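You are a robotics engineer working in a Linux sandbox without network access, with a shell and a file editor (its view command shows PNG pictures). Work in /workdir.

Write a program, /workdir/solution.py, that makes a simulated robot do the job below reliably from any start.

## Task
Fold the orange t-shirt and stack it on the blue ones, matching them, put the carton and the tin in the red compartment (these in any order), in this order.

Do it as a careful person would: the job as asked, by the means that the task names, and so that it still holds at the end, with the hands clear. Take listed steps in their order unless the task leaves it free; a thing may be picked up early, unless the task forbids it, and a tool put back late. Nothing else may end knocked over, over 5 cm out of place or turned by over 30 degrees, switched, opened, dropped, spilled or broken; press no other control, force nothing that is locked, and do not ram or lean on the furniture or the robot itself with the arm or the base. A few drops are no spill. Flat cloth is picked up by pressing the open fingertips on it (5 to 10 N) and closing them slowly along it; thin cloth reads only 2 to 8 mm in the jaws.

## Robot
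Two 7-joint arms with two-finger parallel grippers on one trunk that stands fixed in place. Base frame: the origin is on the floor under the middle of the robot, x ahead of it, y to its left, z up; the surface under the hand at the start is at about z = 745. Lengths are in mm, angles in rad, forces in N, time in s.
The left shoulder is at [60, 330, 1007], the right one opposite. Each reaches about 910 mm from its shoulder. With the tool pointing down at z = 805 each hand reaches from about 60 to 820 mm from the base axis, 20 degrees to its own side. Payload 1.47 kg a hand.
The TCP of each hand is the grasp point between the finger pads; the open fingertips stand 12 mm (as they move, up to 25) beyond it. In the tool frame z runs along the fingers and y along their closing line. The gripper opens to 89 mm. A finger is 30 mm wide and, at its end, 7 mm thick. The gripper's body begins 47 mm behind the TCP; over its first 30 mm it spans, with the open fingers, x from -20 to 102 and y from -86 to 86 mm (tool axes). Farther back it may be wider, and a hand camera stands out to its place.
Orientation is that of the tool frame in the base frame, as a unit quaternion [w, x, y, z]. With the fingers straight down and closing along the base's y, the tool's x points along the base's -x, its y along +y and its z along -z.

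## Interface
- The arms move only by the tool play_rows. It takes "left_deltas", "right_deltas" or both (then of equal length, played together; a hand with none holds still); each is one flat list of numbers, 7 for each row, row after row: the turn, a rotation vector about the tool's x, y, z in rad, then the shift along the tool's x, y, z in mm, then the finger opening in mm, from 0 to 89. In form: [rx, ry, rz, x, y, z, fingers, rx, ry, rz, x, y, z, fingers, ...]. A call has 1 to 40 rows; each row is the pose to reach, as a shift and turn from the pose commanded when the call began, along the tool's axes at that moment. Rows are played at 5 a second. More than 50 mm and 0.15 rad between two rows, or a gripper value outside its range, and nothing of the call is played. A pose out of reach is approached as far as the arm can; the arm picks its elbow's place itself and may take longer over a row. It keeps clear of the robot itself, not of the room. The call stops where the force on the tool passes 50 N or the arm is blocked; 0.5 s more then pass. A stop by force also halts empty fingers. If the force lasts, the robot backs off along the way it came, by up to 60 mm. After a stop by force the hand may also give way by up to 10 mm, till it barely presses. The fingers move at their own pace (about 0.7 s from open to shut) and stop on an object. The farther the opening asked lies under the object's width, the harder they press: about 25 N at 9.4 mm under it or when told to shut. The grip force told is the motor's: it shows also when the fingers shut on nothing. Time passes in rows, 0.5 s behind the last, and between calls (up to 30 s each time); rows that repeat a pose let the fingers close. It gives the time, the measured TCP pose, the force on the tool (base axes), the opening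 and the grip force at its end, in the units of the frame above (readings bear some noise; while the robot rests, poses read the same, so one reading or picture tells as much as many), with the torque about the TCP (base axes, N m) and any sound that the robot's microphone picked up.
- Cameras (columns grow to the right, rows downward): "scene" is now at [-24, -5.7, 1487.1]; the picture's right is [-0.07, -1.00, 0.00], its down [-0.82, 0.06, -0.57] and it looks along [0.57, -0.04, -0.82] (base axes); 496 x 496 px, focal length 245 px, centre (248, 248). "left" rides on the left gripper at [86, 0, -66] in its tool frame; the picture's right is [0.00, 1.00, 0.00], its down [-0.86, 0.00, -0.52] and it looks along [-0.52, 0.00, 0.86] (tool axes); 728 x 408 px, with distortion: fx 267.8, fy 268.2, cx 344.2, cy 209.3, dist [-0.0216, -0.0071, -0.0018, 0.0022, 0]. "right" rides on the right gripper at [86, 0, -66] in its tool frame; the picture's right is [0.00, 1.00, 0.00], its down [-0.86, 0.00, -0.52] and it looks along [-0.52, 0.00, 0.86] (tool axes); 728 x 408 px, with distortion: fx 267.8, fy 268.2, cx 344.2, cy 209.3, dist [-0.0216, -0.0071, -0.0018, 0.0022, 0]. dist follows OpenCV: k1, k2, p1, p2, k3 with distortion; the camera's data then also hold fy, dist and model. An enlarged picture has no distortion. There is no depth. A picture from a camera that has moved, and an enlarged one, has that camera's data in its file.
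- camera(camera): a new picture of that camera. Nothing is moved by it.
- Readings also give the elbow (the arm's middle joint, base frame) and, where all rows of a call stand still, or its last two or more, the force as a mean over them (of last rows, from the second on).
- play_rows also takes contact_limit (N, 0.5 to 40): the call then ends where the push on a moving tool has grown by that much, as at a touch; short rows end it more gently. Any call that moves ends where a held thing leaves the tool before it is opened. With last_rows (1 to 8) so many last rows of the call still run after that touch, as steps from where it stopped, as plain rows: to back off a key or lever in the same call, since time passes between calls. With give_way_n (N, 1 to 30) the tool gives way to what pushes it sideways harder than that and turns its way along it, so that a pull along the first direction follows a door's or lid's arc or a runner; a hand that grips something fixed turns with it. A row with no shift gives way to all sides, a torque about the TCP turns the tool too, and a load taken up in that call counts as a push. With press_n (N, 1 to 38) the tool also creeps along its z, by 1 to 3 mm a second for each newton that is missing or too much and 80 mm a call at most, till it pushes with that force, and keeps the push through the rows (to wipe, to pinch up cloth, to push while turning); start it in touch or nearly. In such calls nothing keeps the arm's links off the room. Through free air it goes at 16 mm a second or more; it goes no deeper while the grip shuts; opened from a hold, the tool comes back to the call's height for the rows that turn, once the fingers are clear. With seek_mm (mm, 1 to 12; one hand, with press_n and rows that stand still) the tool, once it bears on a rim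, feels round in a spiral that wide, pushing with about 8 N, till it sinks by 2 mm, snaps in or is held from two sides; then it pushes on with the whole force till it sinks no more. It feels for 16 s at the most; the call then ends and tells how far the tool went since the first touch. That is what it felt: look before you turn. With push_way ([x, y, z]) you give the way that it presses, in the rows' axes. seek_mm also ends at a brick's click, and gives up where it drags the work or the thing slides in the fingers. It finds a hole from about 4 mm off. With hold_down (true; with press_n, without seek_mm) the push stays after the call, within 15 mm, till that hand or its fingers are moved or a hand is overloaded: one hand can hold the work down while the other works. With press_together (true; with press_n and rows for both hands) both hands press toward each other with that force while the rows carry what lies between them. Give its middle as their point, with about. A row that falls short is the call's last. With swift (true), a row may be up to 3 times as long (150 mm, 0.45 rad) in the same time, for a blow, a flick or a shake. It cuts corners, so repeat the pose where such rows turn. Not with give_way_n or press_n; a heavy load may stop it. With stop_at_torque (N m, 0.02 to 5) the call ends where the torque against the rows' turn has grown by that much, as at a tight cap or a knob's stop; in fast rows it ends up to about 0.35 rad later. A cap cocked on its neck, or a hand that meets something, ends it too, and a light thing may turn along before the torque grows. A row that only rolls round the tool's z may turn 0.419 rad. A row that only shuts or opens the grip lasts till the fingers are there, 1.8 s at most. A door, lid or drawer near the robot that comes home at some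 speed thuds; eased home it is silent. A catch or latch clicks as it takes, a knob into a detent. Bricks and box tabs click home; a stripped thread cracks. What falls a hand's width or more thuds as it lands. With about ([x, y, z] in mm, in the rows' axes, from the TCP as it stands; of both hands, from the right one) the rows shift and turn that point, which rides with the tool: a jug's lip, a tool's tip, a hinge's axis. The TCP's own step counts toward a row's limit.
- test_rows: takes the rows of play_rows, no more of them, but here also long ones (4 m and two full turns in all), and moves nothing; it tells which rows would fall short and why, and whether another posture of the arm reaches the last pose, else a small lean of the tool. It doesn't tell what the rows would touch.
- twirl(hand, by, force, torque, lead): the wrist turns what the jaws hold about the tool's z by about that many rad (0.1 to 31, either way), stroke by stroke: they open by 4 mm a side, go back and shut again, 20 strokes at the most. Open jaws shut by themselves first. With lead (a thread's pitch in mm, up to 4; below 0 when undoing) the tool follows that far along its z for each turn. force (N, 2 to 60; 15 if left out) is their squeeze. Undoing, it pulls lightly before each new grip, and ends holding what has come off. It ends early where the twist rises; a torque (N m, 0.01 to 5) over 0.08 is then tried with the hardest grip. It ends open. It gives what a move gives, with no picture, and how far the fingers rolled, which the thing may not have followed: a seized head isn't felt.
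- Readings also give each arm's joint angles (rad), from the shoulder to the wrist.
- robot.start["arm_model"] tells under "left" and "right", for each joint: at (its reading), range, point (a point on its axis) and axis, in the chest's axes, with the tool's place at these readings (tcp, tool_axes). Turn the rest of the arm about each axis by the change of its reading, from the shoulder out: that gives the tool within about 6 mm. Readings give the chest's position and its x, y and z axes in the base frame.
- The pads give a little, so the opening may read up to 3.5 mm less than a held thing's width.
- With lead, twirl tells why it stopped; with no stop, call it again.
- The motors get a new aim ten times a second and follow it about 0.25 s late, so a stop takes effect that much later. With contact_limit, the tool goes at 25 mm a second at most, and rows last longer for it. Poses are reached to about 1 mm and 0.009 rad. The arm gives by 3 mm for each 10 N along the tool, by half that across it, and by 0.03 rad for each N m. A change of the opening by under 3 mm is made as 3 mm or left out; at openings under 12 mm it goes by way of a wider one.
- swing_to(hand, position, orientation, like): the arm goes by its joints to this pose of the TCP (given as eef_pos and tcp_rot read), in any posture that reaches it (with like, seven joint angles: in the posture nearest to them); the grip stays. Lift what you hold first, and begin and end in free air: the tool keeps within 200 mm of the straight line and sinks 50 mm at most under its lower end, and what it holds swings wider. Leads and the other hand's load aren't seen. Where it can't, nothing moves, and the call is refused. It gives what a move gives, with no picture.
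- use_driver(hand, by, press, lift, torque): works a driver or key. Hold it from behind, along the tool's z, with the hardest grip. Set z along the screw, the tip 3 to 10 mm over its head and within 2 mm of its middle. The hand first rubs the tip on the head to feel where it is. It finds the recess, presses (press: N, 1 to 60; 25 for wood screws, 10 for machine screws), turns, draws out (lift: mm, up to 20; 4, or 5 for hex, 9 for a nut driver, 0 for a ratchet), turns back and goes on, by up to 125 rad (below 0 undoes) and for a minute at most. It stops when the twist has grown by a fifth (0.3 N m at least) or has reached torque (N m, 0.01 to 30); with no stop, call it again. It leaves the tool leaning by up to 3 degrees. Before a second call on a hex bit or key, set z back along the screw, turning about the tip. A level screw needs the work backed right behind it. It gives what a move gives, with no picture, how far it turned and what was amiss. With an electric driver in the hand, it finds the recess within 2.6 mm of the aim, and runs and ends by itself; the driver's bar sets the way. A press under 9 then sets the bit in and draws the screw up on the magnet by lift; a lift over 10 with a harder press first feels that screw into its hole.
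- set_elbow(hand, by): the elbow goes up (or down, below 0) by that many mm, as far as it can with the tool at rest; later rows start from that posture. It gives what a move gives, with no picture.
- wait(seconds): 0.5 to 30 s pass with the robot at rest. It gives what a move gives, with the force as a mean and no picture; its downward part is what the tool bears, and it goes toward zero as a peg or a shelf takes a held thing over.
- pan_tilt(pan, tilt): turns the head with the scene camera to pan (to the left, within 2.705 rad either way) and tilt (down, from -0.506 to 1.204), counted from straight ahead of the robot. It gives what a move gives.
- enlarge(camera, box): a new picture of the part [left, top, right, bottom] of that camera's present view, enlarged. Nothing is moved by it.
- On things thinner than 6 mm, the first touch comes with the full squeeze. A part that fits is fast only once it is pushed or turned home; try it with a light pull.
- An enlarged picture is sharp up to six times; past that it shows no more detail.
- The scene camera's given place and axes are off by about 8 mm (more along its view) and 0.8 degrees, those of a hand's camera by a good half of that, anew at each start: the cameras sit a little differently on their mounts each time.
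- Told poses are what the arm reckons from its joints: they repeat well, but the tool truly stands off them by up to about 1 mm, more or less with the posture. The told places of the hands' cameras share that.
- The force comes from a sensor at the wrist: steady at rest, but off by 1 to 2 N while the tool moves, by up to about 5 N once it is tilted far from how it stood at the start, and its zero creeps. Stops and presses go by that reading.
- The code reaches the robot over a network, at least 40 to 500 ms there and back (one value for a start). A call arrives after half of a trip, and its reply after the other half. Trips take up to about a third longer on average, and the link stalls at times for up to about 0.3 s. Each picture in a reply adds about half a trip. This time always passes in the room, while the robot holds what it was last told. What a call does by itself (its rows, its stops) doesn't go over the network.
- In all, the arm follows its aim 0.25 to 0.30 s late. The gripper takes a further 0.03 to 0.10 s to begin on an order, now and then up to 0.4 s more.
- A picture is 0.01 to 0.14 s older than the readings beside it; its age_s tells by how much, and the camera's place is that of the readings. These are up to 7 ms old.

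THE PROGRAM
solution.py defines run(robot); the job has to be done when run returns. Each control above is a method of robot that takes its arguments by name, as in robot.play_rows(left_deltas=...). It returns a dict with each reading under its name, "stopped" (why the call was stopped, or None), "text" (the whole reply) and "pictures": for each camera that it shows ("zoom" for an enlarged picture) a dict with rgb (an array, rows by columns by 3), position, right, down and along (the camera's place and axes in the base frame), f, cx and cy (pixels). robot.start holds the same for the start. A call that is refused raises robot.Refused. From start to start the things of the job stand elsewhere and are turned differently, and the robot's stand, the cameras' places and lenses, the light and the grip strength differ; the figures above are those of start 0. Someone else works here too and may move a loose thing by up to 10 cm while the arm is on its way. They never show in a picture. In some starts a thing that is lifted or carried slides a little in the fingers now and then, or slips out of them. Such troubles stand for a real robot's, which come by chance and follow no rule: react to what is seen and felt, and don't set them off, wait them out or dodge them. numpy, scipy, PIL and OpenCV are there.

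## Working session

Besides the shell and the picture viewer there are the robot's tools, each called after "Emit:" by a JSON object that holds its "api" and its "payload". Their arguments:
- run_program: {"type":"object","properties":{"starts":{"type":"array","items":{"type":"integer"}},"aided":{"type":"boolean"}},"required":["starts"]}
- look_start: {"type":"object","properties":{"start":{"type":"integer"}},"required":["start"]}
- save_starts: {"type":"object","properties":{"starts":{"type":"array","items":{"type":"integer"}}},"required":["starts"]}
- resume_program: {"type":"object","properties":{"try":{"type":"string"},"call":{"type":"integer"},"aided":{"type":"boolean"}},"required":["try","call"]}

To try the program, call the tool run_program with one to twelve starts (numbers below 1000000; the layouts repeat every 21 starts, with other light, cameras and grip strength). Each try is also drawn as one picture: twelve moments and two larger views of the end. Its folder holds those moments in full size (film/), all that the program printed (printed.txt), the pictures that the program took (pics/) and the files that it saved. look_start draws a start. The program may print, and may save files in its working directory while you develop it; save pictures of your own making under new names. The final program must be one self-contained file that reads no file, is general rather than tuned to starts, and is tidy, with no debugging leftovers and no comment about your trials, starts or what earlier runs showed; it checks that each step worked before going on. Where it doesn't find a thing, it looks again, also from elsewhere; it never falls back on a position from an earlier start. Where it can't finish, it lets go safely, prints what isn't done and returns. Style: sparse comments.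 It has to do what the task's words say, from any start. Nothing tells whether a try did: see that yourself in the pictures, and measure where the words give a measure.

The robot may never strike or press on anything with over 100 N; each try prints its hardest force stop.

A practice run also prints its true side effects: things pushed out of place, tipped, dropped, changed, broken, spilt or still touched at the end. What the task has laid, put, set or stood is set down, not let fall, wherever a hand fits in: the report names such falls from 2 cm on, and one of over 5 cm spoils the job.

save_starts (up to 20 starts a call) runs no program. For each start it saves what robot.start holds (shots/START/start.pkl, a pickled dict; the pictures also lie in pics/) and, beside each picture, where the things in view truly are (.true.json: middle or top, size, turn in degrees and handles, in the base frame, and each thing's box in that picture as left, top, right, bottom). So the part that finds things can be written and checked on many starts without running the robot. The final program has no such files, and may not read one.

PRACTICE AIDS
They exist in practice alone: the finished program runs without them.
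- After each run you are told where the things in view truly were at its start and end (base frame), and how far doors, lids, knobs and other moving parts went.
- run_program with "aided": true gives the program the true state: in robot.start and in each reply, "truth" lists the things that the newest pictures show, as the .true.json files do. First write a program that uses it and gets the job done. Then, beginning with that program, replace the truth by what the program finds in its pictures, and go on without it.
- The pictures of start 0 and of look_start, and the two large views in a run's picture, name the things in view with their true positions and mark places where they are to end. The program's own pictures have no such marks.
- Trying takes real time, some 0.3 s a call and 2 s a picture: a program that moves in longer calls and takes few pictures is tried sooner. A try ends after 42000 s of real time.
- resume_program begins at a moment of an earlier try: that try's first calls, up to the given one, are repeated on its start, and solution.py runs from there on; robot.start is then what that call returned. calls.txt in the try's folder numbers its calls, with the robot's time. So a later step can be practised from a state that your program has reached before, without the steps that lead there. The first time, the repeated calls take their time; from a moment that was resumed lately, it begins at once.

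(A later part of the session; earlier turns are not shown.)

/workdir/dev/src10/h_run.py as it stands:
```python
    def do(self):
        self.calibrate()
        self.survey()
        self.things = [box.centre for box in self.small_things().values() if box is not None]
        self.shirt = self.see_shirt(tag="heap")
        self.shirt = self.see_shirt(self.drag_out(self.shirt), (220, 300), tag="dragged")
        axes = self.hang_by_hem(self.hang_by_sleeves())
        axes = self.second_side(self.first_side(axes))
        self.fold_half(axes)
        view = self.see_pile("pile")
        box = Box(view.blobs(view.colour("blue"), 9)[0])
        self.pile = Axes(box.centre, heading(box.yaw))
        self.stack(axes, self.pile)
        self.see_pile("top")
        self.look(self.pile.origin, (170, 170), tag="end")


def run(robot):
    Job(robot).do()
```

```bash
cd /workdir && cat src/d_arms.py src/e_job.py
```

```text
# ---------------------------------------------------------------- arms

def pose(xy, height, yaw, lean=(0, 0), grip=0):
    """The shut fingertips' x, y and height over the table; yaw; the level way that they lean; the opening."""
    return np.array([xy[0], xy[1], height, yaw, lean[0], lean[1], grip], float)


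def edit(q, by=(0, 0, 0), **parts):
    q = q.copy()
    for name, index in (("xy", slice(0, 2)), ("height", 2), ("yaw", 3), ("lean", slice(4, 6)), ("grip", 6)):
        if name in parts:
            q[index] = parts[name]
    q[:3] += by
    return q


def frame(q):
    return (Rotation.from_rotvec([q[5], -q[4], 0]) * Rotation.from_rotvec([0, 0, q[3]])).as_matrix() @ DOWN


def tcp(q):
    return q[:3] + (0, 0, TABLE) - TIP * frame(q)[:, 2]


def azimuth(hand, point):
    return angle(np.asarray(point[:2]) - SHOULDER[hand][:2])


def distance(hand, point):
    return norm(np.asarray(point)[..., :2] - SHOULDER[hand][:2])


def wrist(hand, q):
    z = frame(q)[:, 2]
    d = tcp(q) - 247 * z - SHOULDER[hand]
    return d - 76 * unit(d - z * (d @ z))


def reachable(hand, q, closing=(0, 0)):
    """The pose with the tool leant as far as the arm's length calls for, and little of that along `closing`."""
    q, way = q.copy(), heading(azimuth(hand, q))
    way = unit(way - 0.75 * (way @ closing) * np.asarray(closing))
    for _ in range(60):
        stretch = norm(wrist(hand, q))
        if 168 < stretch < 636:
            break
        q[4:6] += 0.02 * way * np.sign(stretch - 400)
    return q


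def posture(hand, q):
    """Joint angles for a pose with the elbow up."""
    upper, fore = 297.7, 351.2
    d = wrist(hand, q)
    way, r = angle(d), min(norm(d), 645)
    elbow = PI + 0.4 - np.arccos((upper ** 2 + fore ** 2 - r ** 2) / (2 * upper * fore))
    lift = np.arctan2(norm(d[:2]), d[2]) - np.arccos((upper ** 2 + r ** 2 - fore ** 2) / (2 * upper * r)) - 0.177
    pitch = PI - lift - elbow - q[4:6] @ heading(way)
    return [float(j) for j in (-SIDE[hand] * way, lift, 0, elbow, 0, pitch, SIDE[hand] * (q[3] - way) - PI)]


def links(hand, q):
    """Points along the hand and the arm, with the elbow up."""
    d, z = wrist(hand, q), frame(q)[:, 2]
    lift = posture(hand, q)[1] + 0.177
    elbow = SHOULDER[hand] + 297.7 * np.array([*heading(angle(d)) * np.sin(lift), np.cos(lift)])
    joints = [tcp(q) - 50 * z, tcp(q) - 247 * z, SHOULDER[hand] + d, elbow, SHOULDER[hand]]
    return np.vstack([np.linspace(a, b, 9) for a, b in zip(joints, joints[1:])])


def clearance(poses):
    left, right = (links(h, reachable(h, poses[h])) for h in HANDS)
    return norm(left[:, None] - right).min()


def yaw_for(hand, xy, closing, turn=0.0, camera=None):
    """A yaw that shuts the jaws along `closing`, leaves the wrist room to turn, and has the camera toward `camera`."""
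    neutral = azimuth(hand, xy) + SIDE[hand] * PI
    options = angle(closing) + PI / 2 + PI * np.arange(-5, 6)

    def cost(yaw):
        twist = max(abs(yaw - neutral), abs(yaw + turn - neutral))
        return twist + 100 * (twist > 2.8) + (0 if camera is None else 5 * heading(yaw) @ unit(camera))

    return min(options, key=cost)


def splay(hand, across):
    """The lean that keeps the wrists apart when the left fingertips are only `across` from the right ones."""
    return -SIDE[hand] * unit(across) * np.clip((200 - norm(across)) / 280, 0, 0.26)


class Arms:
    def __init__(self, robot):
        self.robot, self.last, self.q = robot, robot.start, {}
        for h in HANDS:
            roll = self.last[h + "_joint angles"][6]
            self.q[h] = pose((0, 0), 0, azimuth(h, self.last[h + "_eef_pos"]) + SIDE[h] * (PI + roll), grip=self.width(h))
            self.sync(h)

    def width(self, hand):
        return self.last[hand + "_grip_width"]

    def measured(self, hand):
        w, x, y, z = self.last[hand + "_tcp_rot"]
        rot = Rotation.from_quat([x, y, z, w]).as_matrix()
        return np.array(self.last[hand + "_eef_pos"]) + TIP * rot[:, 2], rot

    def sync(self, hand):
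        tip, rot = self.measured(hand)
        lean = unit(rot[:2, 2]) * np.arccos(np.clip(-rot[2, 2], -1, 1))
        upright = Rotation.from_rotvec([-lean[1], lean[0], 0]).as_matrix() @ rot @ DOWN
        old = self.q[hand]
        self.q[hand] = pose(tip, tip[2] - TABLE, old[3] + wrap(angle(upright[:, 0]) - old[3]), lean, old[6])

    def call(self, name, **args):
        reply = getattr(self.robot, name)(**args)
        if "left_eef_pos" in reply:
            self.last = reply
        return reply

    def play(self, rows, **options):
        """Plays poses, a row each. Returns why the arms stopped early, or None."""
        count = max(len(v) for v in rows.values())
        for first in range(0, count, 40):
            args = {}
            for h, poses in rows.items():
                p0, r0, flat = tcp(self.q[h]), frame(self.q[h]), []
                for i in range(first, min(count, first + 40)):
                    q = self.q[h] = poses[min(i, len(poses) - 1)]
                    flat += [*Rotation.from_matrix(r0.T @ frame(q)).as_rotvec(), *r0.T @ (tcp(q) - p0), q[6]]
                args[h + "_deltas"] = [float(x) for x in flat]
            reply = self.call("play_rows", **args, **options)
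            for h in rows:
                short = any(key.startswith(h + " hand out of reach") for key in reply)
                off = norm(np.array(reply[h + "_eef_pos"]) - tcp(self.q[h])) > 9
                if reply["stopped"] or short or off or "press_n" in options:
                    self.sync(h)
            if reply["stopped"]:
                return reply["stopped"]

    def go(self, goals, step=42, hold=0, **options):
        """Moves through a list of poses for each hand, `step` mm a row at most (one value, or one for each leg)."""
        goals = {h: [reachable(h, q) for q in (g if isinstance(g, list) else [g])] for h, g in goals.items()}
        legs = max(len(g) for g in goals.values())
        now, rows = {h: self.q[h] for h in goals}, {h: [] for h in goals}
        for leg, size in enumerate(np.broadcast_to(step, legs)):
            aim = {h: g[min(leg, len(g) - 1)] for h, g in goals.items()}
            change = {h: aim[h] - now[h] for h in goals}
            n = max(1, *(int(np.ceil(max(norm(c[:3]) / size, (abs(c[3]) + norm(c[4:6])) / 0.14))) for c in change.values()))
            for h in goals:
                rows[h] += [edit(now[h] + change[h] * i / n, grip=aim[h][6]) for i in range(1, n + 1)]
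            now = aim
        return self.play({h: r + r[-1:] * hold for h, r in rows.items()}, **options)

    def carry(self, paths, **options):
        """Moves cloth along paths. If one hand loses it, the other goes on, so that it is laid down and does not fall."""
        stop = self.go(paths, **options)
        if stop and "left the tool" in stop:
            hand = next(iter(paths))
            nearest = np.argmin([norm(q[:3] - self.q[hand][:3]) for q in paths[hand]])
            stop = self.go({h: path[nearest:] for h, path in paths.items()}, **options)
        if stop and "left the tool" not in stop:
            raise Trouble("a hand was stopped")

    def swing(self, hand, q):
        """Goes through free air to a pose, with the elbow up."""
        q = reachable(hand, edit(q, grip=self.q[hand][6]))
        if np.allclose(q, self.q[hand], atol=0.02):
            return
        x, y, z, w = Rotation.from_matrix(frame(q)).as_quat()
        try:
            reply = self.call("swing_to", hand=hand, position=tcp(q).tolist(),
                              orientation=[float(v) for v in (w, x, y, z)], like=posture(hand, q))
        except self.robot.Refused:
            self.go({hand: q})
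            return
        self.q[hand] = q
        if reply["stopped"] or norm(np.array(reply[hand + "_eef_pos"]) - tcp(q)) > 8:
            self.sync(hand)

    def pinch(self, spots, gap, thick=5, least=1.5, centred=False, floor=0):
        """Pinches up at least `least` mm of cloth with each hand, gathering more where it got too little.

        A spot is the pose of the inner finger, which stays put (of the middle, if centred), and the way to the outer one.
        """
        def open_over(hand, gap):
            q, out = spots[hand]
            q = reachable(hand, edit(q, by=(*out * gap / 2 * (not centred), 0), height=floor + thick + 2, grip=gap), out)
            return edit(q, by=(0, 0, 18 * norm(q[4:6])))

        low = {h: open_over(h, gap) for h in spots}
        if len(low) > 1 and clearance(low) < 120:
            raise Trouble("the hands would meet")
        for h in low:
            self.swing(h, edit(low[h], height=floor + 170))
        for wider in (gap + 8, gap + 16, None):
            if self.go({h: [edit(q, by=(0, 0, 22)), q] for h, q in low.items()}, step=(46, 14)):
                break
            rows = {}
            for h in low:
                q, shift = self.q[h], -spots[h][1] * gap / 2 * (not centred)
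                shut = [edit(q, by=(*shift * t, 0), grip=gap * (1 - t)) for t in (0.25, 0.5, 0.75, 1, 1)]
                rows[h] = [q] * max(3, thick // 3) + shut
            self.play(rows, press_n=7)
            missed = [h for h in low if not least <= self.width(h) < 20]
            if not missed:
                return
            if wider:
                opened = {h: edit(self.q[h], grip=gap) for h in missed}
                self.go({h: [q, q, edit(q, by=(0, 0, 28))] for h, q in opened.items()}, step=16)
                gap, low = wider, {h: open_over(h, wider) for h in missed}
        raise Trouble("the cloth could not be pinched up")

    def let_go(self, hands, gap=26, wipe=(0, 0)):
        goals = {}
        for h in hands:
            opened = edit(self.q[h], grip=gap)
            q, back = edit(opened, by=(*wipe, 0)), -frame(opened)[:, 2]
            clear = edit(q, by=60 * back)
            goals[h] = [opened, opened, q, edit(q, by=16 * back), clear, edit(clear, height=max(170, clear[2]))]
        self.go(goals, step=(46, 46, 16, 16, 30, 46))

    def free(self):
        """Lowers what the hands hold, lets go and lifts them."""
        for h in HANDS:
            self.sync(h)
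        holding = [h for h in HANDS if 0.6 < self.width(h) and self.q[h][6] < self.width(h) and self.q[h][2] > 15]
        if holding:
            self.go({h: edit(self.q[h], height=min(self.q[h][2], 110)) for h in holding})
            self.go({h: edit(self.q[h], height=10) for h in holding}, step=8, contact_limit=4)
        for h in HANDS:
            self.let_go([h], min(89, max(30, self.width(h) + 16)))

# ---------------------------------------------------------------- the job

PILE_TOP = 47.0
TRAY = np.array([130.0, 180.0])
P = {}


class Job:
    def __init__(self, robot):
        self.arms = Arms(robot)
        self.scene = self.tidy(robot.start["pictures"]["scene"])
        self.fix = np.zeros(6)
        self.white = self.tray = self.home = self.shirt = self.restart = None
        self.things, self.near, self.right = {}, 250, -440

    # ---- looking

    @staticmethod
    def tidy(picture):
        return {k: np.asarray(v) if isinstance(v, (list, tuple)) else v for k, v in picture.items()}

    def enlarge(self, name, cam, centre, half, z):
        corners = [[centre[0] + i * half[0], centre[1] + j * half[1], z] for i in (-1, 1) for j in (-1, 1)]
        uv = project(cam, corners)
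        rows, cols = cam["rgb"].shape[:2]
        box = np.clip([*uv.min(0), *uv.max(0)], 0, (cols - 1, rows - 1) * 2)
        return self.tidy(self.arms.call("enlarge", camera=name, box=[int(v) for v in box])["pictures"]["zoom"])

    def park(self, hands=HANDS):
        for h in hands:
            y = 560 if h == "left" else max(-560, self.right - 60)
            self.arms.swing(h, pose((540, y), 240, SIDE[h] * PI))

    def look(self, centre, half, z=TABLE + 3, tag=""):
        self.park()
        cam = corrected(self.enlarge("scene", self.scene, centre, half, z), self.fix)
        return View(cam, centre, half, z, self.white)

    def look_down(self, hand, xy, half, z, height, tag=""):
        """A view from a hand's camera, held over a place."""
        yaw = SIDE[hand] * PI
        q = pose(xy, height, yaw, -0.3 * heading(yaw))
        q[:2] -= (frame(q) @ (86, 0, -66 - TIP))[:2]
        self.arms.swing(hand, q)
        self.arms.go({hand: edit(self.arms.q[hand], grip=89)}, hold=3)
        return self.glance(hand, xy, half, z)

    def glance(self, hand, xy, half, z, tag=""):
        tip, rot = self.arms.measured(hand)
        cam = {"position": tip + rot @ (86, 0, -66 - TIP), "right": rot @ (0, 1, 0), "down": rot @ (-0.857, 0, -0.515),
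               "along": rot @ (-0.515, 0, 0.857), "f": 268, "cx": 344, "cy": 209, "rgb": np.empty((408, 728, 0))}
        return View(self.enlarge(hand, cam, xy, half, z), xy, half, z)

    def calibrate(self):
        """Corrects the scene camera's place by where the shut fingertips show."""
        seen = []
        for x, y, height in ((400, -40, 85), (620, -90, 150), (440, -200, 85), (560, -260, 150)):
            if len(seen) >= 6:
                break
            for h in HANDS if y < self.arms.q["left"][1] - 150 else HANDS[::-1]:
                self.arms.swing(h, pose((x, y + 140 * SIDE[h]), height + 60, SIDE[h] * PI, (-0.35 if x < 500 else -0.15, 0)))
            self.arms.go({h: edit(self.arms.q[h], height=height, grip=0) for h in HANDS}, hold=4)
            cam = self.enlarge("scene", self.scene, (x, y), (100, 210), TABLE + height)
            for h in HANDS:
                tip, rot = self.arms.measured(h)
                offset, score = finger_offset(cam, tip, rot)
                if score > 0.6:
                    seen.append((cam, tip, project(cam, tip) + offset))
            self.arms.go({h: edit(self.arms.q[h], height=210) for h in HANDS})

        def misfit(fix):
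            errors = [(project(corrected(cam, fix), tip) - uv) * norm(tip - cam["position"]) / cam["f"] for cam, tip, uv in seen]
            return np.concatenate([*errors, fix[:3] / 7, fix[3:] / 0.011])

        self.fix = least_squares(misfit, np.zeros(6), loss="soft_l1", f_scale=2, x_scale=[7] * 3 + [0.011] * 3).x

    def survey(self):
        self.white = self.look((560, -120), (150, 150)).white
        self.find_tray(self.look((500, -450), (300, 320), TABLE + 7, tag="tray"))
        self.near, self.right = self.tray.origin - (190, 0)

    def find_tray(self, view):
        felt = find_felt(view)
        for y in (-520, -300):
            felt = felt or find_felt(self.look_down("right", (560, y), (230, 260), TABLE + 7, 370))
        if felt is None:
            raise Trouble("the red compartment is not in sight")
        way = heading(wrap(felt.yaw + PI / 2, PI))
        self.tray = Axes(felt.centre - 134 * way, way)

    def over_tray(self, z, tag=""):
        return self.look_down("right", self.tray.world((0, -20)), (240, 210), TABLE + z, 370, tag=tag)

    def see_things(self):
        view = self.look((self.near + 270, self.right + 560), (280, 400), TABLE + 23, tag="small")
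        if self.shirt is not None:
            view.blank(self.shirt.line)
        seen = {name: box.centre for name, find in FIND.items() if (box := find(view))}
        self.things.update(seen)
        return seen

    def see_shirt(self, centre=None, half=(300, 330), z=3, tag=""):
        whole = ((self.near + 330, self.right + 330), (400, 690))
        for centre, half in ([] if centre is None else [(centre, half)]) + [whole]:
            view = self.look(centre, half, TABLE + z, tag=tag)
            lines = view.blobs(view.colour("orange"))
            if lines and area(lines[0]) > 9000 and (abs(lines[0] - centre) < np.array(half) - 4).all():
                self.shirt = Shirt(view, lines[0])
                return self.shirt
        for hand, y in (("left", 330), ("right", -50), ("right", -430)):
            self.park()
            view = self.look_down(hand, (560, y), (300, 400), TABLE + z, 420)
            lines = view.blobs(view.colour("orange"))
            if lines and area(lines[0]) > 9000:
                self.shirt = Shirt(view, lines[0])
                return self.shirt
        raise Trouble("the orange t-shirt is not in sight")
```

```bash
cd /workdir && cat src/f_fold.py
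```

```text
    # ---- handling cloth

    def choose_site(self, outline, spots, turns, pairs=()):
        """Axes at which an outline is clear of other things and each hand reaches its spots (hand, u, v, spare)."""
        self.see_things()
        grid = np.stack(np.meshgrid(self.near + np.arange(0, 330, 8), np.arange(-480, 200, 8)), -1).reshape(-1, 1, 2)
        outline = np.asarray(outline, float)
        outline = np.vstack([np.linspace(a, b, 5) for a, b in zip(outline, np.roll(outline, 1, 0))])
        best = []
        for turn in turns:
            axes = Axes((0, 0), heading(turn))
            cloth = grid + axes.world(outline)
            gap = (abs(self.tray.local(cloth)) - TRAY).max(-1).min(-1) - 25
            for thing in self.things.values():
                gap = np.minimum(gap, norm(cloth - thing).min(-1) - 75)
            gap = np.minimum(gap, (cloth[..., 0].min(-1) - self.near) / 3)
            far = np.zeros(len(grid))
            for h, u, v, spare in spots:
                points = grid[:, 0] + axes.world((u, v))
                far = np.maximum(far, distance(h, points) - spare)
                gap = np.minimum(gap, np.minimum(points[:, 0] - max(self.near + 15, 290), distance(h, points) - 265))
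            cost = np.maximum(far, 700) + 0.1 * far - 1.5 * np.minimum(gap, 0) + 20 * abs(turn - np.mean(turns))
            for i in np.argsort(cost)[:200:20]:
                axes = Axes(grid[i, 0], heading(turn))
                room = min([clearance({h: pose(axes.world(p), 0, 0) for h, p in zip(HANDS, pair)}) for pair in pairs], default=200)
                best.append((cost[i] + max(0, 175 - room), turn, *grid[i, 0]))
        cost, turn, x, y = min(best)
        say("site", round(cost), round(np.degrees(turn)), round(x), round(y))
        return Axes((x, y), heading(turn))

    def take(self, points, out, gap, site=None, **how):
        """Pinches the cloth at a point for each hand, with room for the wrists to turn it to a site."""
        across = points["left"] - points["right"]
        turn = 0 if site is None else wrap(angle(site.u) - angle(across))
        if "floor" not in how and any((abs(self.tray.local(p)) < TRAY + 12).all() for p in points.values()):
            raise Trouble("the t-shirt lies on the tray")
        self.arms.pinch({h: (pose(p, 0, yaw_for(h, p, out, turn, camera=SIDE[h] * across), splay(h, across)), out)
                         for h, p in points.items()}, gap, **how)

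    def hang_and_lay(self, site, length, gap, give, ease=8, drag=20, lean=0.3, floor=0, end=11, wipe=0, step=38, tag=""):
        """Hangs the cloth taut between the hands and lays it down, trailing from the site's origin along its v."""
        arms, start = self.arms, dict(self.arms.q)
        across = start["left"][:2] - start["right"][:2]
        turn, spacing = wrap(angle(site.u) - angle(across)), norm(across)

        def path(*stops):
            poses = {h: [] for h in HANDS}
            for centre, height, share, trail in stops:
                way = heading(angle(across) + turn * share)
                for h in HANDS:
                    poses[h].append(pose(centre + SIDE[h] * spacing / 2 * way, height, start[h][3] + turn * share,
                                         site.v * trail + splay(h, way * norm(across))))
            return poses

        here, top, height = start["right"][:2] + across / 2, site.world((0, length + drag)), floor + length + 15
        close, base = spacing < 200, start["left"][2]
        over, early = here + (0.3 if close else 0.7) * (self.shirt.middle - here), P["early"] * close
        arms.carry(path((here + 0.3 * (over - here), base + 100, 0.3 * early, 0), (over, max(height - 30, base + length), early, 0),
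                        *((over + (top - over) * t, height, early + (1 - early) * t, 0) for t in (0.33, 0.67, 1))), step=step + 4, hold=2)
        spacing += 2 * give
        arms.go(path((top, height, 1, 0)), step=4, contact_limit=3)
        spacing = norm(arms.q["left"][:2] - arms.q["right"][:2]) - ease
        say("spacing", tag, round(norm(across)), round(spacing))
        self.note(tag)
        curve = ((0.88, 0.88, 0), (0.62, 0.66, 0), (0.3, 0.36, 0.3), (0.08, 0.12, 0.8), (0, 0, 1))
        arms.carry(path(*((site.world((0, back * (length + drag))), floor + end + up * (length - end), 1, lean * t)
                          for back, up, t in curve)), step=step)
        arms.let_go(HANDS, gap, -wipe * site.v)

    def turn_over(self, points, goals, out, gap, end, lean, **how):
        """Pinches an edge at two points and folds it over in an arc."""
        arms = self.arms
        self.take(points, out, gap, **how)
        paths = {}
        for h, goal in goals.items():
            q, tilt = arms.q[h], splay(h, points["left"] - points["right"])
            way = goal - q[:2]
            paths[h] = [pose(q[:2] + way * (1 - np.cos(PI * t)) / 2, 6 + (end - 6) * t + 0.36 * norm(way) * np.sin(PI * t),
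                             q[3], tilt + out * lean * t) for t in np.linspace(0, 1, 9)[1:]]
        arms.carry(paths, step=36)
        arms.let_go(HANDS, min(gap, 30))

    # ---- spreading the shirt

    def drag_out(self):
        """Draws the heap by its outermost corner to the free middle of the table."""
        arms, shirt = self.arms, self.shirt
        tip = shirt.line[np.argmax(shirt.line @ heading(-1.25))]
        out = unit(tip - shirt.middle)
        arms.pinch({"left": (pose(tip - 45 * out, 0, yaw_for("left", tip, out)), out)}, 36, thick=10)
        end = np.array([max(490, self.near + 175), max(min(-180, tip[1] - 270), self.tray.origin[1] + 190)])
        q = edit(arms.q["left"], lean=(0, 0))
        arms.carry({"left": [edit(q, height=80), edit(q, xy=end + 0.3 * (tip - end), height=80), edit(q, xy=end, height=15)]})
        arms.let_go(["left"], 36)
        self.see_shirt(end + (90, 130), (220, 300), tag="dragged")

    def shake_out(self, point, out):
        """Lifts the shirt by one point, so that its folds fall open, and lays it down again."""
        arms = self.arms
        site = self.choose_site(rectangle(140, 215) + (0, 215), [("right", 0, 0, 0), ("right", 0, 400, 100), ("left", 110, 400, 0)],
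                                np.arange(-0.2, 0.4, 0.1))
        hand = "left" if point[1] > 150 else "right"
        floor = PILE_TOP * (abs(self.tray.local(point)) < TRAY).all()
        turn = wrap(angle(site.v) - angle(out), PI)
        arms.pinch({hand: (pose(point, 0, yaw_for(hand, point, out, turn)), out)}, 24, thick=20, least=0.9, centred=True, floor=floor)
        q = edit(arms.q[hand], lean=(0, 0))
        lift = [edit(q, xy=(point + self.shirt.middle) / 2, height=floor + 200), edit(q, xy=self.shirt.middle, height=floor + 450)]
        lay = [pose(site.world((0, v)), height, q[3] + turn) for v, height in ((400, floor + 450), (380, 380), (270, 270), (110, 120), (0, 12))]
        arms.carry({hand: lift + lay})
        arms.let_go([hand])
        self.see_shirt(site.world((0, 215)), tag="shaken")
        return site

    def hang_by_tips(self):
        """Hangs the shirt by the two points that lie farthest apart."""
        line = self.shirt.line[::4]
        ends = line[list(np.unravel_index(norm(line[:, None] - line).argmax(), (len(line),) * 2))]
        ends = ends[np.argsort(-ends @ heading(1.9))]
        points = {h: p + 20 * unit(middle_near(self.shirt.line, p, 45) - p) for h, p in zip(HANDS, ends)}
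        site = self.choose_site([(235, 0), (160, 90), (153, 310), (-153, 310), (-160, 90), (-235, 0)],
                                [(h, SIDE[h] * u, v, spare) for h in HANDS for u, v, spare in ((131, 292, -10), (220, 0, 0), (220, 330, 110))],
                                np.arange(-0.1, 0.55, 0.05))
        self.take(points, left_of(unit(ends[0] - ends[1])), 36, site, thick=8, centred=True)
        self.hang_and_lay(site, 330, 36, give=55, ease=12, drag=-10, tag="hang1")
        self.see_shirt(site.world((0, 160)), (260, 330), tag="laid")
        return site

    def hang_by_end(self, guess, hem):
        """Hangs the shirt by the corners of the end that v points to, and lays it down with the other end far."""
        corners = self.shirt.corners(guess)
        axes, gap, points = Axes(corners.mean(0), left_of(corners[1] - corners[0])), P["hemgap"], []
        for u in np.array([1, -1]) * max(norm(corners[0] - corners[1]) / 2 - 22, 66):
            points.append(axes.world((u, self.shirt.end(axes, 1, u) - gap / 2 - P["hemmargin"])))
        points = dict(zip(HANDS, sorted(points, key=lambda p: -p @ heading(2.2))))
        spots = [(h, 131 * SIDE[h], v, spare) for h in HANDS for v, spare in ((0, 0), (430, 120 if hem else 20))]
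        site = self.choose_site([(u, LENGTH - v if hem else v) for u, v in SHAPE],
                                spots + [("left", 90, 18, 0), ("right", 90, 390, 0)] * hem,
                                np.arange(-0.25, 0.3, 0.05), [((90, 18), (90, 390))] * hem)
        self.take(points, axes.v, gap, site, least=2.7 if hem else 1.9, centred=True)
        self.hang_and_lay(site.moved(0, 15), 420, gap, give=20 if hem else 12, lean=P["laylean"], wipe=P["wipe"], tag="hang2")
        self.see_shirt(site.world((0, 215)), tag="flat")
        return site

    def spread(self):
        """Hangs the shirt by one end after the other till it lies flat and face up. Returns its axes."""
        shirt, (how, axes), self.restart = self.see_shirt(tag="heap"), self.restart or (None, None), None
        on_tray = (abs(self.tray.local(shirt.line)) < TRAY - 10).all(1).mean() > 0.2
        if how == "shake" or on_tray:
            way = axes.v if axes else unit(shirt.middle - self.tray.origin)
            local = Axes(shirt.middle, way)
            axes = self.shake_out(local.world((0, shirt.end(local, 1, 0) - P["shakein"])), way)
        elif how is None:
            if shirt.middle[1] > 60:
                self.drag_out()
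            axes = self.hang_by_tips()
        for hem in (False, True) * 2 if how == "collar" and not on_tray else (True, False, True):
            axes = self.hang_by_end(axes, hem)
            flat = self.shirt.flat_axes(axes.reversed()) or self.shirt.flat_axes(axes)
            if flat:
                return flat
        raise Trouble("the t-shirt does not lie flat")

    # ---- folding

    def first_side(self, axes):
        """Lifts the face-up shirt by the fold line of one side and lays it face down, that side on top."""
        shirt, gap = self.shirt, P["gap"]
        low = HALF_BODY - shirt.reach(axes, -1, 370) - FOLD + P["hemin"]
        points = {"right": axes.world((-FOLD, shirt.end(axes, -1, -FOLD) + 22)),
                  "left": axes.world((low, shirt.end(axes, 1, low) - P["hemv"]))}
        site = self.choose_site([(min(u, FOLD), v) for u, v in SHAPE],
                                [("left", -135, 412, 0), ("right", -230, 150, 0), ("right", -62, 412, 0), ("left", 62, 40, 0),
                                 ("right", FOLD, 40, 0), ("left", -250, 412, 110), ("right", -250, 40, 110)],
                                np.arange(1.0, 1.6, 0.05))
        line = Axes(site.world((FOLD - 8, 225)), -site.u)
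        self.restart = "collar", axes.reversed()
        self.take(points, left_of(unit(points["left"] - points["right"])), gap, line, least=2.7, centred=True)
        self.restart = None
        self.hang_and_lay(line, 340, gap, give=15, lean=P["laylean"], tag="hang3")
        self.restart = P["again"], site.reversed()
        return self.check(self.see_shirt(site.world((-70, 215)), (260, 320), tag="side1").folded_axes(site, 130, 168), "first side")

    def second_side(self, axes):
        shirt, gap = self.shirt, P["gap2"]
        local = axes.local(shirt.line)
        sleeve = local[(local[:, 1] > 40) & (local[:, 1] < 240)]
        points, goals = {}, {}
        for h, v, margin, fold in (("left", shirt.end(axes, 1, -120) - 19, 3, P["hemfold2"]),
                                   ("right", sleeve[sleeve[:, 0] < sleeve[:, 0].min() + 20, 1].mean(), P["cuffmargin"], P["cufffold"])):
            u = shirt.reach(axes, -1, v) - margin - gap
            points[h], goals[h] = axes.world((-u, v)), axes.world((u - 2 * fold - 5, v))
        self.turn_over(points, goals, -axes.u, gap, end=14, lean=0.4, least=1.5)
        return self.check(self.see_shirt(axes.world((0, 215)), (220, 320), tag="side2").folded_axes(axes, 72, 116), "second side")

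    def fold_half(self, axes):
        """Folds the collar end over to the hem. Returns axes from the fold to the collar."""
        shirt, gap, points, goals = self.shirt, 30, {}, {}
        collar, hem = axes.local(shirt.collar(axes)[0])[0], np.median([shirt.end(axes, 1, u) for u in (-60, 0, 60)])
        centre = (shirt.reach(axes, 1, 380) - shirt.reach(axes, -1, 380)) / 2
        for h in HANDS:
            u = 64 * SIDE[h]
            v = shirt.end(axes, -1, collar + u) + 5 + gap
            points[h], goals[h] = axes.world((collar + u, v)), axes.world((centre + u, hem - v + P["over"]))
        self.turn_over(points, goals, -axes.v, gap, end=22, lean=0.3, thick=11, least=1.9)
        self.restart = "shake", axes
        bundle = self.bundle(self.see_shirt(axes.world((0, 300)), (200, 240), z=14, tag="half"), axes)
        return self.check(bundle, "half")

    @staticmethod
    def bundle(shirt, guess):
        """The axes at the middle of the folded shirt, if it is square, of the pile's size and face up."""
        box = Box(shirt.line)
        axes = Axes(box.centre, heading(angle(guess.v) + wrap(box.yaw - angle(guess.v), PI / 2)))
        width, length = np.ptp(axes.local(shirt.line), axis=0)
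        say("bundle", shirt.face_up, round(width), round(length), round(box.fill, 2))
        if shirt.face_up and box.fill > 0.8 and 170 < width < 222 and 200 < length < 256:
            return axes

    @staticmethod
    def check(axes, fold):
        if axes is None:
            raise Trouble("the %s is not folded neatly" % fold)
        return axes

    def note(self, tag):
        pass

    # ---- stacking

    def slide_tray(self, goal):
        """Pushes the tray's side with the tips of the open fingers till its middle is at the goal's origin."""
        arms, shift = self.arms, goal.origin - self.tray.origin
        inward = self.tray.u * np.sign(shift @ self.tray.u)
        aside = np.clip(shift @ self.tray.v / (shift @ inward), -0.4, 0.4)
        shift = (shift @ inward) * (inward + aside * self.tray.v)
        touch = self.tray.world((0, -25 - TRAY[0] * aside)) - (TRAY[0] + 15) * inward
        q = pose(touch, -5, yaw_for("right", touch, self.tray.v, camera=-inward), grip=84)
        end = edit(q, by=(*shift, 0), yaw=q[3] + wrap(angle(goal.v) - angle(self.tray.v)))
        q = edit(q, by=(*-22 * inward, 0))
        arms.swing("right", edit(q, height=170))
        arms.go({"right": edit(q, height=30)})
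        if not arms.go({"right": q}, step=8, contact_limit=5):
            arms.go({"right": [edit(q, xy=touch), end]}, step=(8, 16))
            self.tray = Axes(self.tray.origin + arms.q["right"][:2] - touch, goal.v)
        q = edit(arms.q["right"], by=(*-12 * inward, 0))
        arms.go({"right": [q, edit(q, height=170)]})
        self.find_tray(self.over_tray(7, tag="slid"))
        say("slid", goal.local(self.tray.origin).round(), round(angle(goal.v) - angle(self.tray.v), 3))

    def return_tray(self):
        for _ in range(3):
            if self.home is None or abs(self.home.local(self.tray.origin)[0]) < 12:
                self.home = None
                return
            self.slide_tray(self.home)

    def stack(self, axes):
        """Only the right hand reaches the pile where it stands, so the tray comes nearer for both hands to lay the shirt on it."""
        self.park()
        self.find_tray(self.over_tray(7, tag="home"))
        self.home = self.home or self.tray
        tray = self.tray
        across = min(-200, self.shirt.line[:, 1].min() - 50 - abs(TRAY @ abs(np.array([tray.u[1], tray.v[1]])))) - tray.origin[1]
        if across > 30:
            ahead = np.clip((520 - tray.origin[0]) / across, -0.3 + tray.u[0], 0.3 + tray.u[0])
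            self.slide_tray(Axes(tray.origin + across * np.array([ahead, 1]), tray.v))
        box = find_pile(self.glance("right", self.tray.world((0, -20)), (240, 210), TABLE + PILE_TOP - 3, tag="pile"))
        if box is None:
            raise Trouble("the blue pile is not in sight")
        pile = self.pile = Axes(box.centre, heading(wrap(box.yaw, PI)))
        axes = self.check(self.bundle(self.see_shirt(axes.origin, (170, 170), z=14, tag="half2"), axes), "half")
        self.lay_on(pile, axes)
        self.restart = "shake", pile
        local = pile.local(self.see_stacked("top").line)
        say("stacked", local.min(0).round(), local.max(0).round())
        self.bundle(self.shirt, pile)

    def see_stacked(self, tag):
        view = self.over_tray(PILE_TOP + 12, tag=tag)
        lines = view.blobs(view.colour("orange"))
        if not lines:
            raise Trouble("the t-shirt is not on the pile")
        self.shirt = Shirt(view, lines[0])
        return self.shirt

    def lay_on(self, pile, axes):
        shirt, gap = self.shirt, P["tgap"]
        row = shirt.end(axes, -1, 0) + 50
        centre = (shirt.reach(axes, 1, row) - shirt.reach(axes, -1, row)) / 2
        edge = {h: (centre + P["tu"] * SIDE[h], shirt.end(axes, -1, centre + P["tu"] * SIDE[h])) for h in HANDS}
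        points = {h: axes.world((u, v + gap - P["tmargin"])) for h, (u, v) in edge.items()}
        site = pile.moved(0, -110 + gap - P["tmargin"] - 6)
        self.take(points, -axes.v, gap, site, thick=22, least=2.7)
        self.hang_and_lay(site, 215 - gap / 2, gap, give=P["tgive"], ease=2, drag=P["tdrag"], lean=P["tlean"], floor=PILE_TOP, end=P["tend"], step=26, tag="hang4")
```

```bash
cd /workdir && cat src/g_things.py src/h_run.py dev/hooks.py dev/v11.py; ls tmp | head -80; ls
```

```text
    # ---- the carton and the tin

    def locate(self, name):
        """Where a thing is: on the table as the head sees it, else in the tray, else wherever a hand's camera finds it."""
        seen = self.see_things()
        if name in seen:
            return seen[name]
        places = [("right", self.tray.world((0, 134))), ("right", self.tray.world((260, 60)))]
        for hand, xy in places + [("left", (x, y)) for y in (0, 300) for x in (380, 600)]:
            self.park([h for h in HANDS if h != hand])
            box = FIND[name](self.look_down(hand, xy, (160, 200), TABLE + 27, 260, tag="seek").blank(self.shirt.line))
            if box:
                return box.centre
        raise Trouble("the %s is not in sight" % name)

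    def home_in(self, hand, name, xy):
        """Brings the open jaws over a thing, looking again from just above it. Returns its rectangle, or None."""
        box = FIND[name](self.look_down(hand, xy, (140, 140), TABLE + 25, 170, tag=name).blank(self.shirt.line))
        for _ in range(3):
            if box is None:
                return None
            closing, beside = heading(box.yaw), self.things.get("carton", box.centre + 999) - box.centre
            if name == "tin":
                closing = left_of(unit(beside)) if norm(beside) < 130 else self.tray.u
            turn = wrap(angle(self.tray.u) - angle(closing), PI)
            self.arms.go({hand: pose(box.centre, 45, yaw_for(hand, box.centre, closing, turn, camera=(1, 0)), grip=89)}, hold=1)
            old, box = box, FIND[name](self.glance(hand, box.centre, (70, 70), TABLE + 25, tag=name + "2"))
            if box is not None and norm(box.centre - old.centre) < 8:
                return box
            if box is None:
                box = FIND[name](self.look_down(hand, old.centre, (150, 150), TABLE + 25, 200).blank(self.shirt.line))

    def shift(self, hand, name, xy, path, floor):
        """Takes a thing and carries it low along a path of places and heights. Gives up if the grip is amiss."""
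        arms, size = self.arms, {"carton": 70, "tin": 50}[name]
        box = self.home_in(hand, name, xy)
        if box is None:
            return
        q = edit(arms.q[hand], xy=box.centre, height=-3 if name == "carton" else 0)
        arms.go({hand: edit(q, height=40)})
        if not arms.go({hand: q}, step=8, contact_limit=5):
            q = edit(q, grip=size - (8 if name == "carton" else 12))
            arms.go({hand: q}, hold=5)
            yaw = q[3] + wrap(angle(self.tray.v) - q[3], PI)
            lift = [edit(q, by=(0, 0, path[0][1]))] + [edit(q, xy=p, by=(0, 0, up), yaw=yaw) for p, up in path]
            if abs(arms.width(hand) - size) < 6 and not arms.go({hand: lift}, step=30):
                arms.go({hand: edit(arms.q[hand], height=q[2] + floor + 7)}, step=15)
            arms.go({hand: edit(arms.q[hand], height=q[2] - 2)}, step=4, contact_limit=4)
        q = edit(arms.q[hand], grip=min(89, max(size, arms.width(hand)) + 16))
        arms.go({hand: [q, q, q, edit(q, by=(0, 0, 35)), edit(q, height=170)]}, step=(40, 40, 40, 20, 46))

    def put_away(self, name, offset):
        for _ in range(9):
            xy = self.locate(name)
            felt = self.tray.moved(0, 134)
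            if (abs(felt.local(xy)) < (105, 20)).all():
                say("in", name, felt.local(xy).round())
                return
            if distance("right", xy) > 600:
                hand, floor, path = "left", 0, [np.array([max(470, self.near + 130), max(-120, self.tray.origin[1] + 270)])]
            else:
                hand, floor, path = "right", 5, [felt.world((215, -20))]
                self.find_tray(self.over_tray(7))
                felt = self.tray.moved(0, 134)
            way = np.linspace(xy, path[0], 30)
            blocked = any(norm(way - p).min() < 95 for other, p in self.things.items() if other != name)
            path = [(path[0], 33 if blocked else 7)]
            if hand == "right":
                beside = (abs(self.tray.local(xy)) > TRAY + 45).any()
                path = (path + [(felt.world((200, 0)), 33)]) * int(beside) + [(felt.world((offset, 0)), 33)]
            self.shift(hand, name, xy, path, floor)
            self.things.pop(name, None)
        raise Trouble("the %s is not in the red compartment" % name)

    def fold_and_stack(self):
        for attempt in range(P["attempts"]):
            try:
                axes = self.spread()
                if P["force"] and attempt:
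                    return
                for k, stage in enumerate((self.first_side, self.second_side, self.fold_half)):
                    axes = stage(axes)
                    if P["force"] == k + 1:
                        raise Trouble("forced")
                self.stack(axes)
                break
            except Trouble as trouble:
                say("TROUBLE", trouble)
                self.arms.free()
            finally:
                self.return_tray()

    def do(self):
        self.calibrate()
        self.survey()
        self.fold_and_stack()
        if P["force"]:
            return
        self.see_stacked("end")
        self.put_away("tin", -60)
        self.put_away("carton", 50)
        self.over_tray(PILE_TOP + 12, tag="final")
        self.park()


def run(robot):
    Job(robot).do()

# ---- development hooks
import pickle, time, traceback
LOG=[]; T0=time.time(); TAG=['']
def say(*a):
    with open("notes.txt","a") as f: print(*a,file=f)
STARTS=[382.6,365.1,377.0,363.6,406.8,456.4,397.0,383.5,423.6,360.3,443.0,469.1,354.7,380.4,387.5,422.5,421.4,380.0,403.6,439.1]
def layout(robot): return int(np.argmin(np.abs(np.array(STARTS)-robot.start['left_eef_pos'][0])))
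_call=Arms.call
def call(s,name,**a):
    try: r=_call(s,name,**a)
    except s.robot.Refused as e: say('REFUSED',name,e); raise
    import sys; f=sys._getframe(1); st=[]
    while f and len(st)<7:
        if f.f_code.co_name not in('play','go','w','<lambda>','do','run','_run'): st.append(f.f_code.co_name)
        if f.f_code.co_name in('do','_run'): break
        f=f.f_back
    LOG.append((TAG[0] if name=='enlarge' else '',r if name=='enlarge' else {k:v for k,v in r.items() if k!='pictures'}))
    l=s.last; I=lambda v:np.round(v).astype(int).tolist()
    say(len(LOG),name[:5],'/'.join(st[::-1]),TAG[0] if name=='enlarge' else '','t',l['t'],'real %.0f'%(time.time()-T0),*[(h[0],I(np.array(l[h+'_eef_pos'])),l[h+'_wrist_force'],l[h+'_grip_width']) for h in HANDS],[k[:5]+str(v) for k,v in r.items() if 'reach' in k] or '',r.get('stopped') or '',r.get('sound') or '')
    return r
Arms.call=call
VIEWS=[]
def tagged(fn):
    def w(s,*a,tag='',**k):
        old=TAG[0]; TAG[0]=tag or old
        try:
            v=fn(s,*a,**k)
            if TAG[0] and fn.__name__!='look_down': VIEWS.append((TAG[0],v.corner,v.white,v.rgb))
            return v
        finally: TAG[0]=old
    return w
for _n in('look','look_down','glance'): setattr(Job,_n,tagged(getattr(Job,_n)))
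def note(s,tag):
    TAG[0]=tag; q=s.arms.q['right']; two=True; c=(s.arms.q['left'][:2]+q[:2])/2 if two else q[:2]
    s.enlarge('scene',s.scene,c,(260,300) if tag!='hang4' else (160,190),TABLE+q[2]*.6); TAG[0]=''
Job.note=note
_run=run
JOB=[]
_init=Job.__init__
def init(s,r): _init(s,r); JOB.append(s)
Job.__init__=init
def run(robot):
    try:
        variant(layout(robot)); say('variant',layout(robot),P); _run(robot)
    except Exception: say(traceback.format_exc()); print('crash')
    finally:
        j=JOB[0]; pickle.dump(LOG,open('log.pkl','wb')); pickle.dump((VIEWS,j.fix),open('views.pkl','wb'))
        say('fix',j.fix.round(3),'tray',j.tray and (j.tray.origin,j.tray.v),'pile',hasattr(j,'pile') and (j.pile.origin,j.pile.v))
def variant(n):
    k={0:0,1:1,2:2,3:3,4:4,5:5,6:6,7:7,8:8,18:9,10:10,14:11}.get(n,0)
    P.update(hemgap=31, hemmargin=(2,-2)[k//2%2], laylean=(.3,0)[k//3%2], wipe=(0,28)[k%2], shakein=35, gap=(38,44)[k%2], hemin=3, hemv=(20,26)[k//4%2],
             again=('collar','shake')[k==10], gap2=(22,28)[k//2%2], hemfold2=86, cuffmargin=(4,-4)[k%2], cufffold=98, over=(22,32)[k//3%2],
             tgap=(40,50)[k%2], tmargin=6, tu=(68,74)[k//2%2], tgive=4, tdrag=(20,40)[k//4%2], tlean=(.3,0)[k%3==1], tend=(16,24)[k//3%2],
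             early=(.5,0)[k in(1,4,6,8)], force={9:2,10:2,11:3}.get(k,0), attempts=2)
a.png
all.png
b.png
cal.py
col.py
dry.py
h.py
j.py
lay.py
log.pkl
m.py
met.py
mont.py
notes.txt
o.png
o1.png
o2.png
o3.png
o4.png
o5.png
r.py
rt.py
sm.py
t1.py
t2.py
t3.py
tags.py
util.py
views.pkl
vis.py
vw.py
dev
pics
runs
shots
solution.py
src
start0
tmp
```

```bash
cd /workdir && ls runs | tail -15; cat tmp/sm.py tmp/vw.py tmp/met.py tmp/tags.py; ls runs/011* | head -30
```

```text
010_start6
010_start7
010_start8
011_start0
011_start1
011_start10
011_start14
011_start18
011_start2
011_start3
011_start4
011_start5
011_start6
011_start7
011_start8
import sys,re,pickle,numpy as np
pre=sys.argv[1]
for s in sys.argv[2].split(','):
    N=open(f'../runs/{pre}_start{s}/notes.txt').read().split('\n'); L=pickle.load(open(f'../runs/{pre}_start{s}/log.pkl','rb'))
    out=[];prev=''
    for i,l in enumerate(N):
        m=re.match(r'(\d+) (\w+) (\S*)',l)
        if m:
            r=L[int(m[1])-1][1]; st=m[3]; w='%.1f/%.1f'%(r.get('left_grip_width',0),r.get('right_grip_width',0))
            if m[2]=='play_' and st.endswith('pinch') and prev.endswith('pinch'): out.append('['+st.split('/')[0][:12]+' '+w+']')
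            txt=[str(v)[:70] for k,v in r.items() if 'reach' in k]
            if txt: out.append('#%s REACH %s'%(m[1],txt[0]))
            if r.get('stopped') and 'as much as was asked' not in r['stopped']: out.append('#%s STOP %s'%(m[1],r['stopped'][:110]))
            prev=st if m[2]=='play_' else ''
        elif l.startswith(('REFUSED','solution.Tr','Trouble','Value','Index','Key','Name','Type','Attr')) or (len(sys.argv)>3 and l.startswith(tuple(sys.argv[3].split(',')))): out.append(l[:70].replace('spacing ',''))
    print(s,' '.join(out))
import sys,pickle,numpy as np,cv2
from util import *
def views(run):
    V,fix=pickle.load(open(run+'/views.pkl','rb')); return V
if __name__=='__main__':
    pre,tags,starts,cols,sc=sys.argv[1],sys.argv[2].split(','),sys.argv[3].split(','),int(sys.argv[4]),float(sys.argv[5])
    out=sys.argv[6] if len(sys.argv)>6 else 'o.png'
    ims=[];lab=[]
    for s in starts:
        V=views(f'../runs/{pre}_start{s}')
        for t in tags:
            m=[v for v in V if v[0]==t]
            if m:
                im=m[-1][3]; im=np.clip(im*(175/m[-1][2].mean()),0,255).astype(np.uint8)
                ims.append(cv2.resize(im,None,fx=sc,fy=sc,interpolation=cv2.INTER_AREA)); lab.append(f'{s} {t}')
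    tile(ims,cols,out,lab)
import sys,pickle,numpy as np,cv2
sys.path[:0]=['/workdir']
import solution as S
def mk(v):
    t,corner,white,rgb=v; V=S.View.__new__(S.View); V.corner,V.rgb=corner,rgb
    soft=cv2.GaussianBlur(rgb.astype(np.float32),(0,0),1.0)+2
    V.white,V.glare,V.lit=white,soft[...,0]>250,soft.max(2)>22
    r,g,b=np.moveaxis(soft/white,2,0); V.g,V.b,V.r=g/r,b/r,r; return V
def views(run,s): return pickle.load(open(f'../runs/{run}_start{s}/views.pkl','rb'))[0]
if __name__=='__main__':
  for tag in('flat','side1','side2'):
    for s in (0,1,2,3,4,5,6,7,8,18,10,14):
        m=[v for v in views('010',s) if v[0]==tag]
        if not m: continue
        V=mk(m[-1]); sh=S.Shirt(V,V.blobs(V.colour('orange'))[0])
        if tag=='flat':
            g=S.Axes((0,0),(-1,0)); hem=sh.hem(g); c=sh.collar(g); A=S.Axes(c,(hem[1]+hem[-1])/2-c)
        else:
            g=S.Axes(sh.middle,S.heading(1.35)); A=sh.along_edge(g,92); hem=sh.hem(A); c=sh.collar(A)
        sp=np.array([[sh.reach(A,k,v) for k in(1,-1)] for v in (range(240,400,30) if tag!='side2' else range(70,400,40))])
        P=A.world(np.stack(np.meshgrid(np.arange(-120,60,2),np.arange(240,380,2)),-1)); rc=np.round(V.corner-P).astype(int)
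        l=np.log(cv2.GaussianBlur(V.r,(0,0),2)); d=(l-cv2.GaussianBlur(l,(0,0),8))[rc[...,0].clip(0,l.shape[0]-1),rc[...,1].clip(0,l.shape[1]-1)]
        I=lambda x:np.round(x).astype(int).tolist()
        print(tag,s,'A%d'%(sh.area/1000),'pr%d'%sh.printed,'mf%.1f'%sh.misfit,'c',I(A.local(c)),I(A.local(hem[1])),I(A.local(hem[-1])),'+',I([sp[:,0].min(),sp[:,0].max()]),'-',I([sp[:,1].min(),sp[:,1].max()]),'sl',I(A.local(sh.line)[:,0].min()),'rough %.3f'%d.std())
import sys,pickle,glob,numpy as np,cv2
from util import *
def pics(run):
    L=pickle.load(open(run+'/log.pkl','rb')); out={}
    for t,r in L:
        for k,p in (r.get('pictures') or {}).items():
            if t and k in('zoom','scene') and len(r['pictures'])==1:
                p=dict(p); 
                for a in('position','right','down','along'): p[a]=np.array(p[a])
                out.setdefault(t,[]).append(p)
    return out
if __name__=='__main__':
    pre=sys.argv[1]; tag=sys.argv[2]; starts=sys.argv[3].split(','); cols=int(sys.argv[4]); sc=float(sys.argv[5]) if len(sys.argv)>5 else 1
    ims=[];lab=[]
    for s in starts:
        P=pics(f'../runs/{pre}_start{s}')
        for t in tag.split(','):
            if t in P:
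                im=P[t][-1]['rgb']; ims.append(cv2.resize(im,None,fx=sc,fy=sc,interpolation=cv2.INTER_AREA)); lab.append(f'{s} {t}')
    tile(ims,cols,'o.png',lab)
runs/011_start0:
calls.txt
film
film.png
log.pkl
notes.txt
pics
printed.txt
solution.py
views.pkl

runs/011_start1:
calls.txt
film
film.png
log.pkl
notes.txt
pics
printed.txt
solution.py
views.pkl

runs/011_start10:
calls.txt
film
film.png
log.pkl
notes.txt
pics
printed.txt
```

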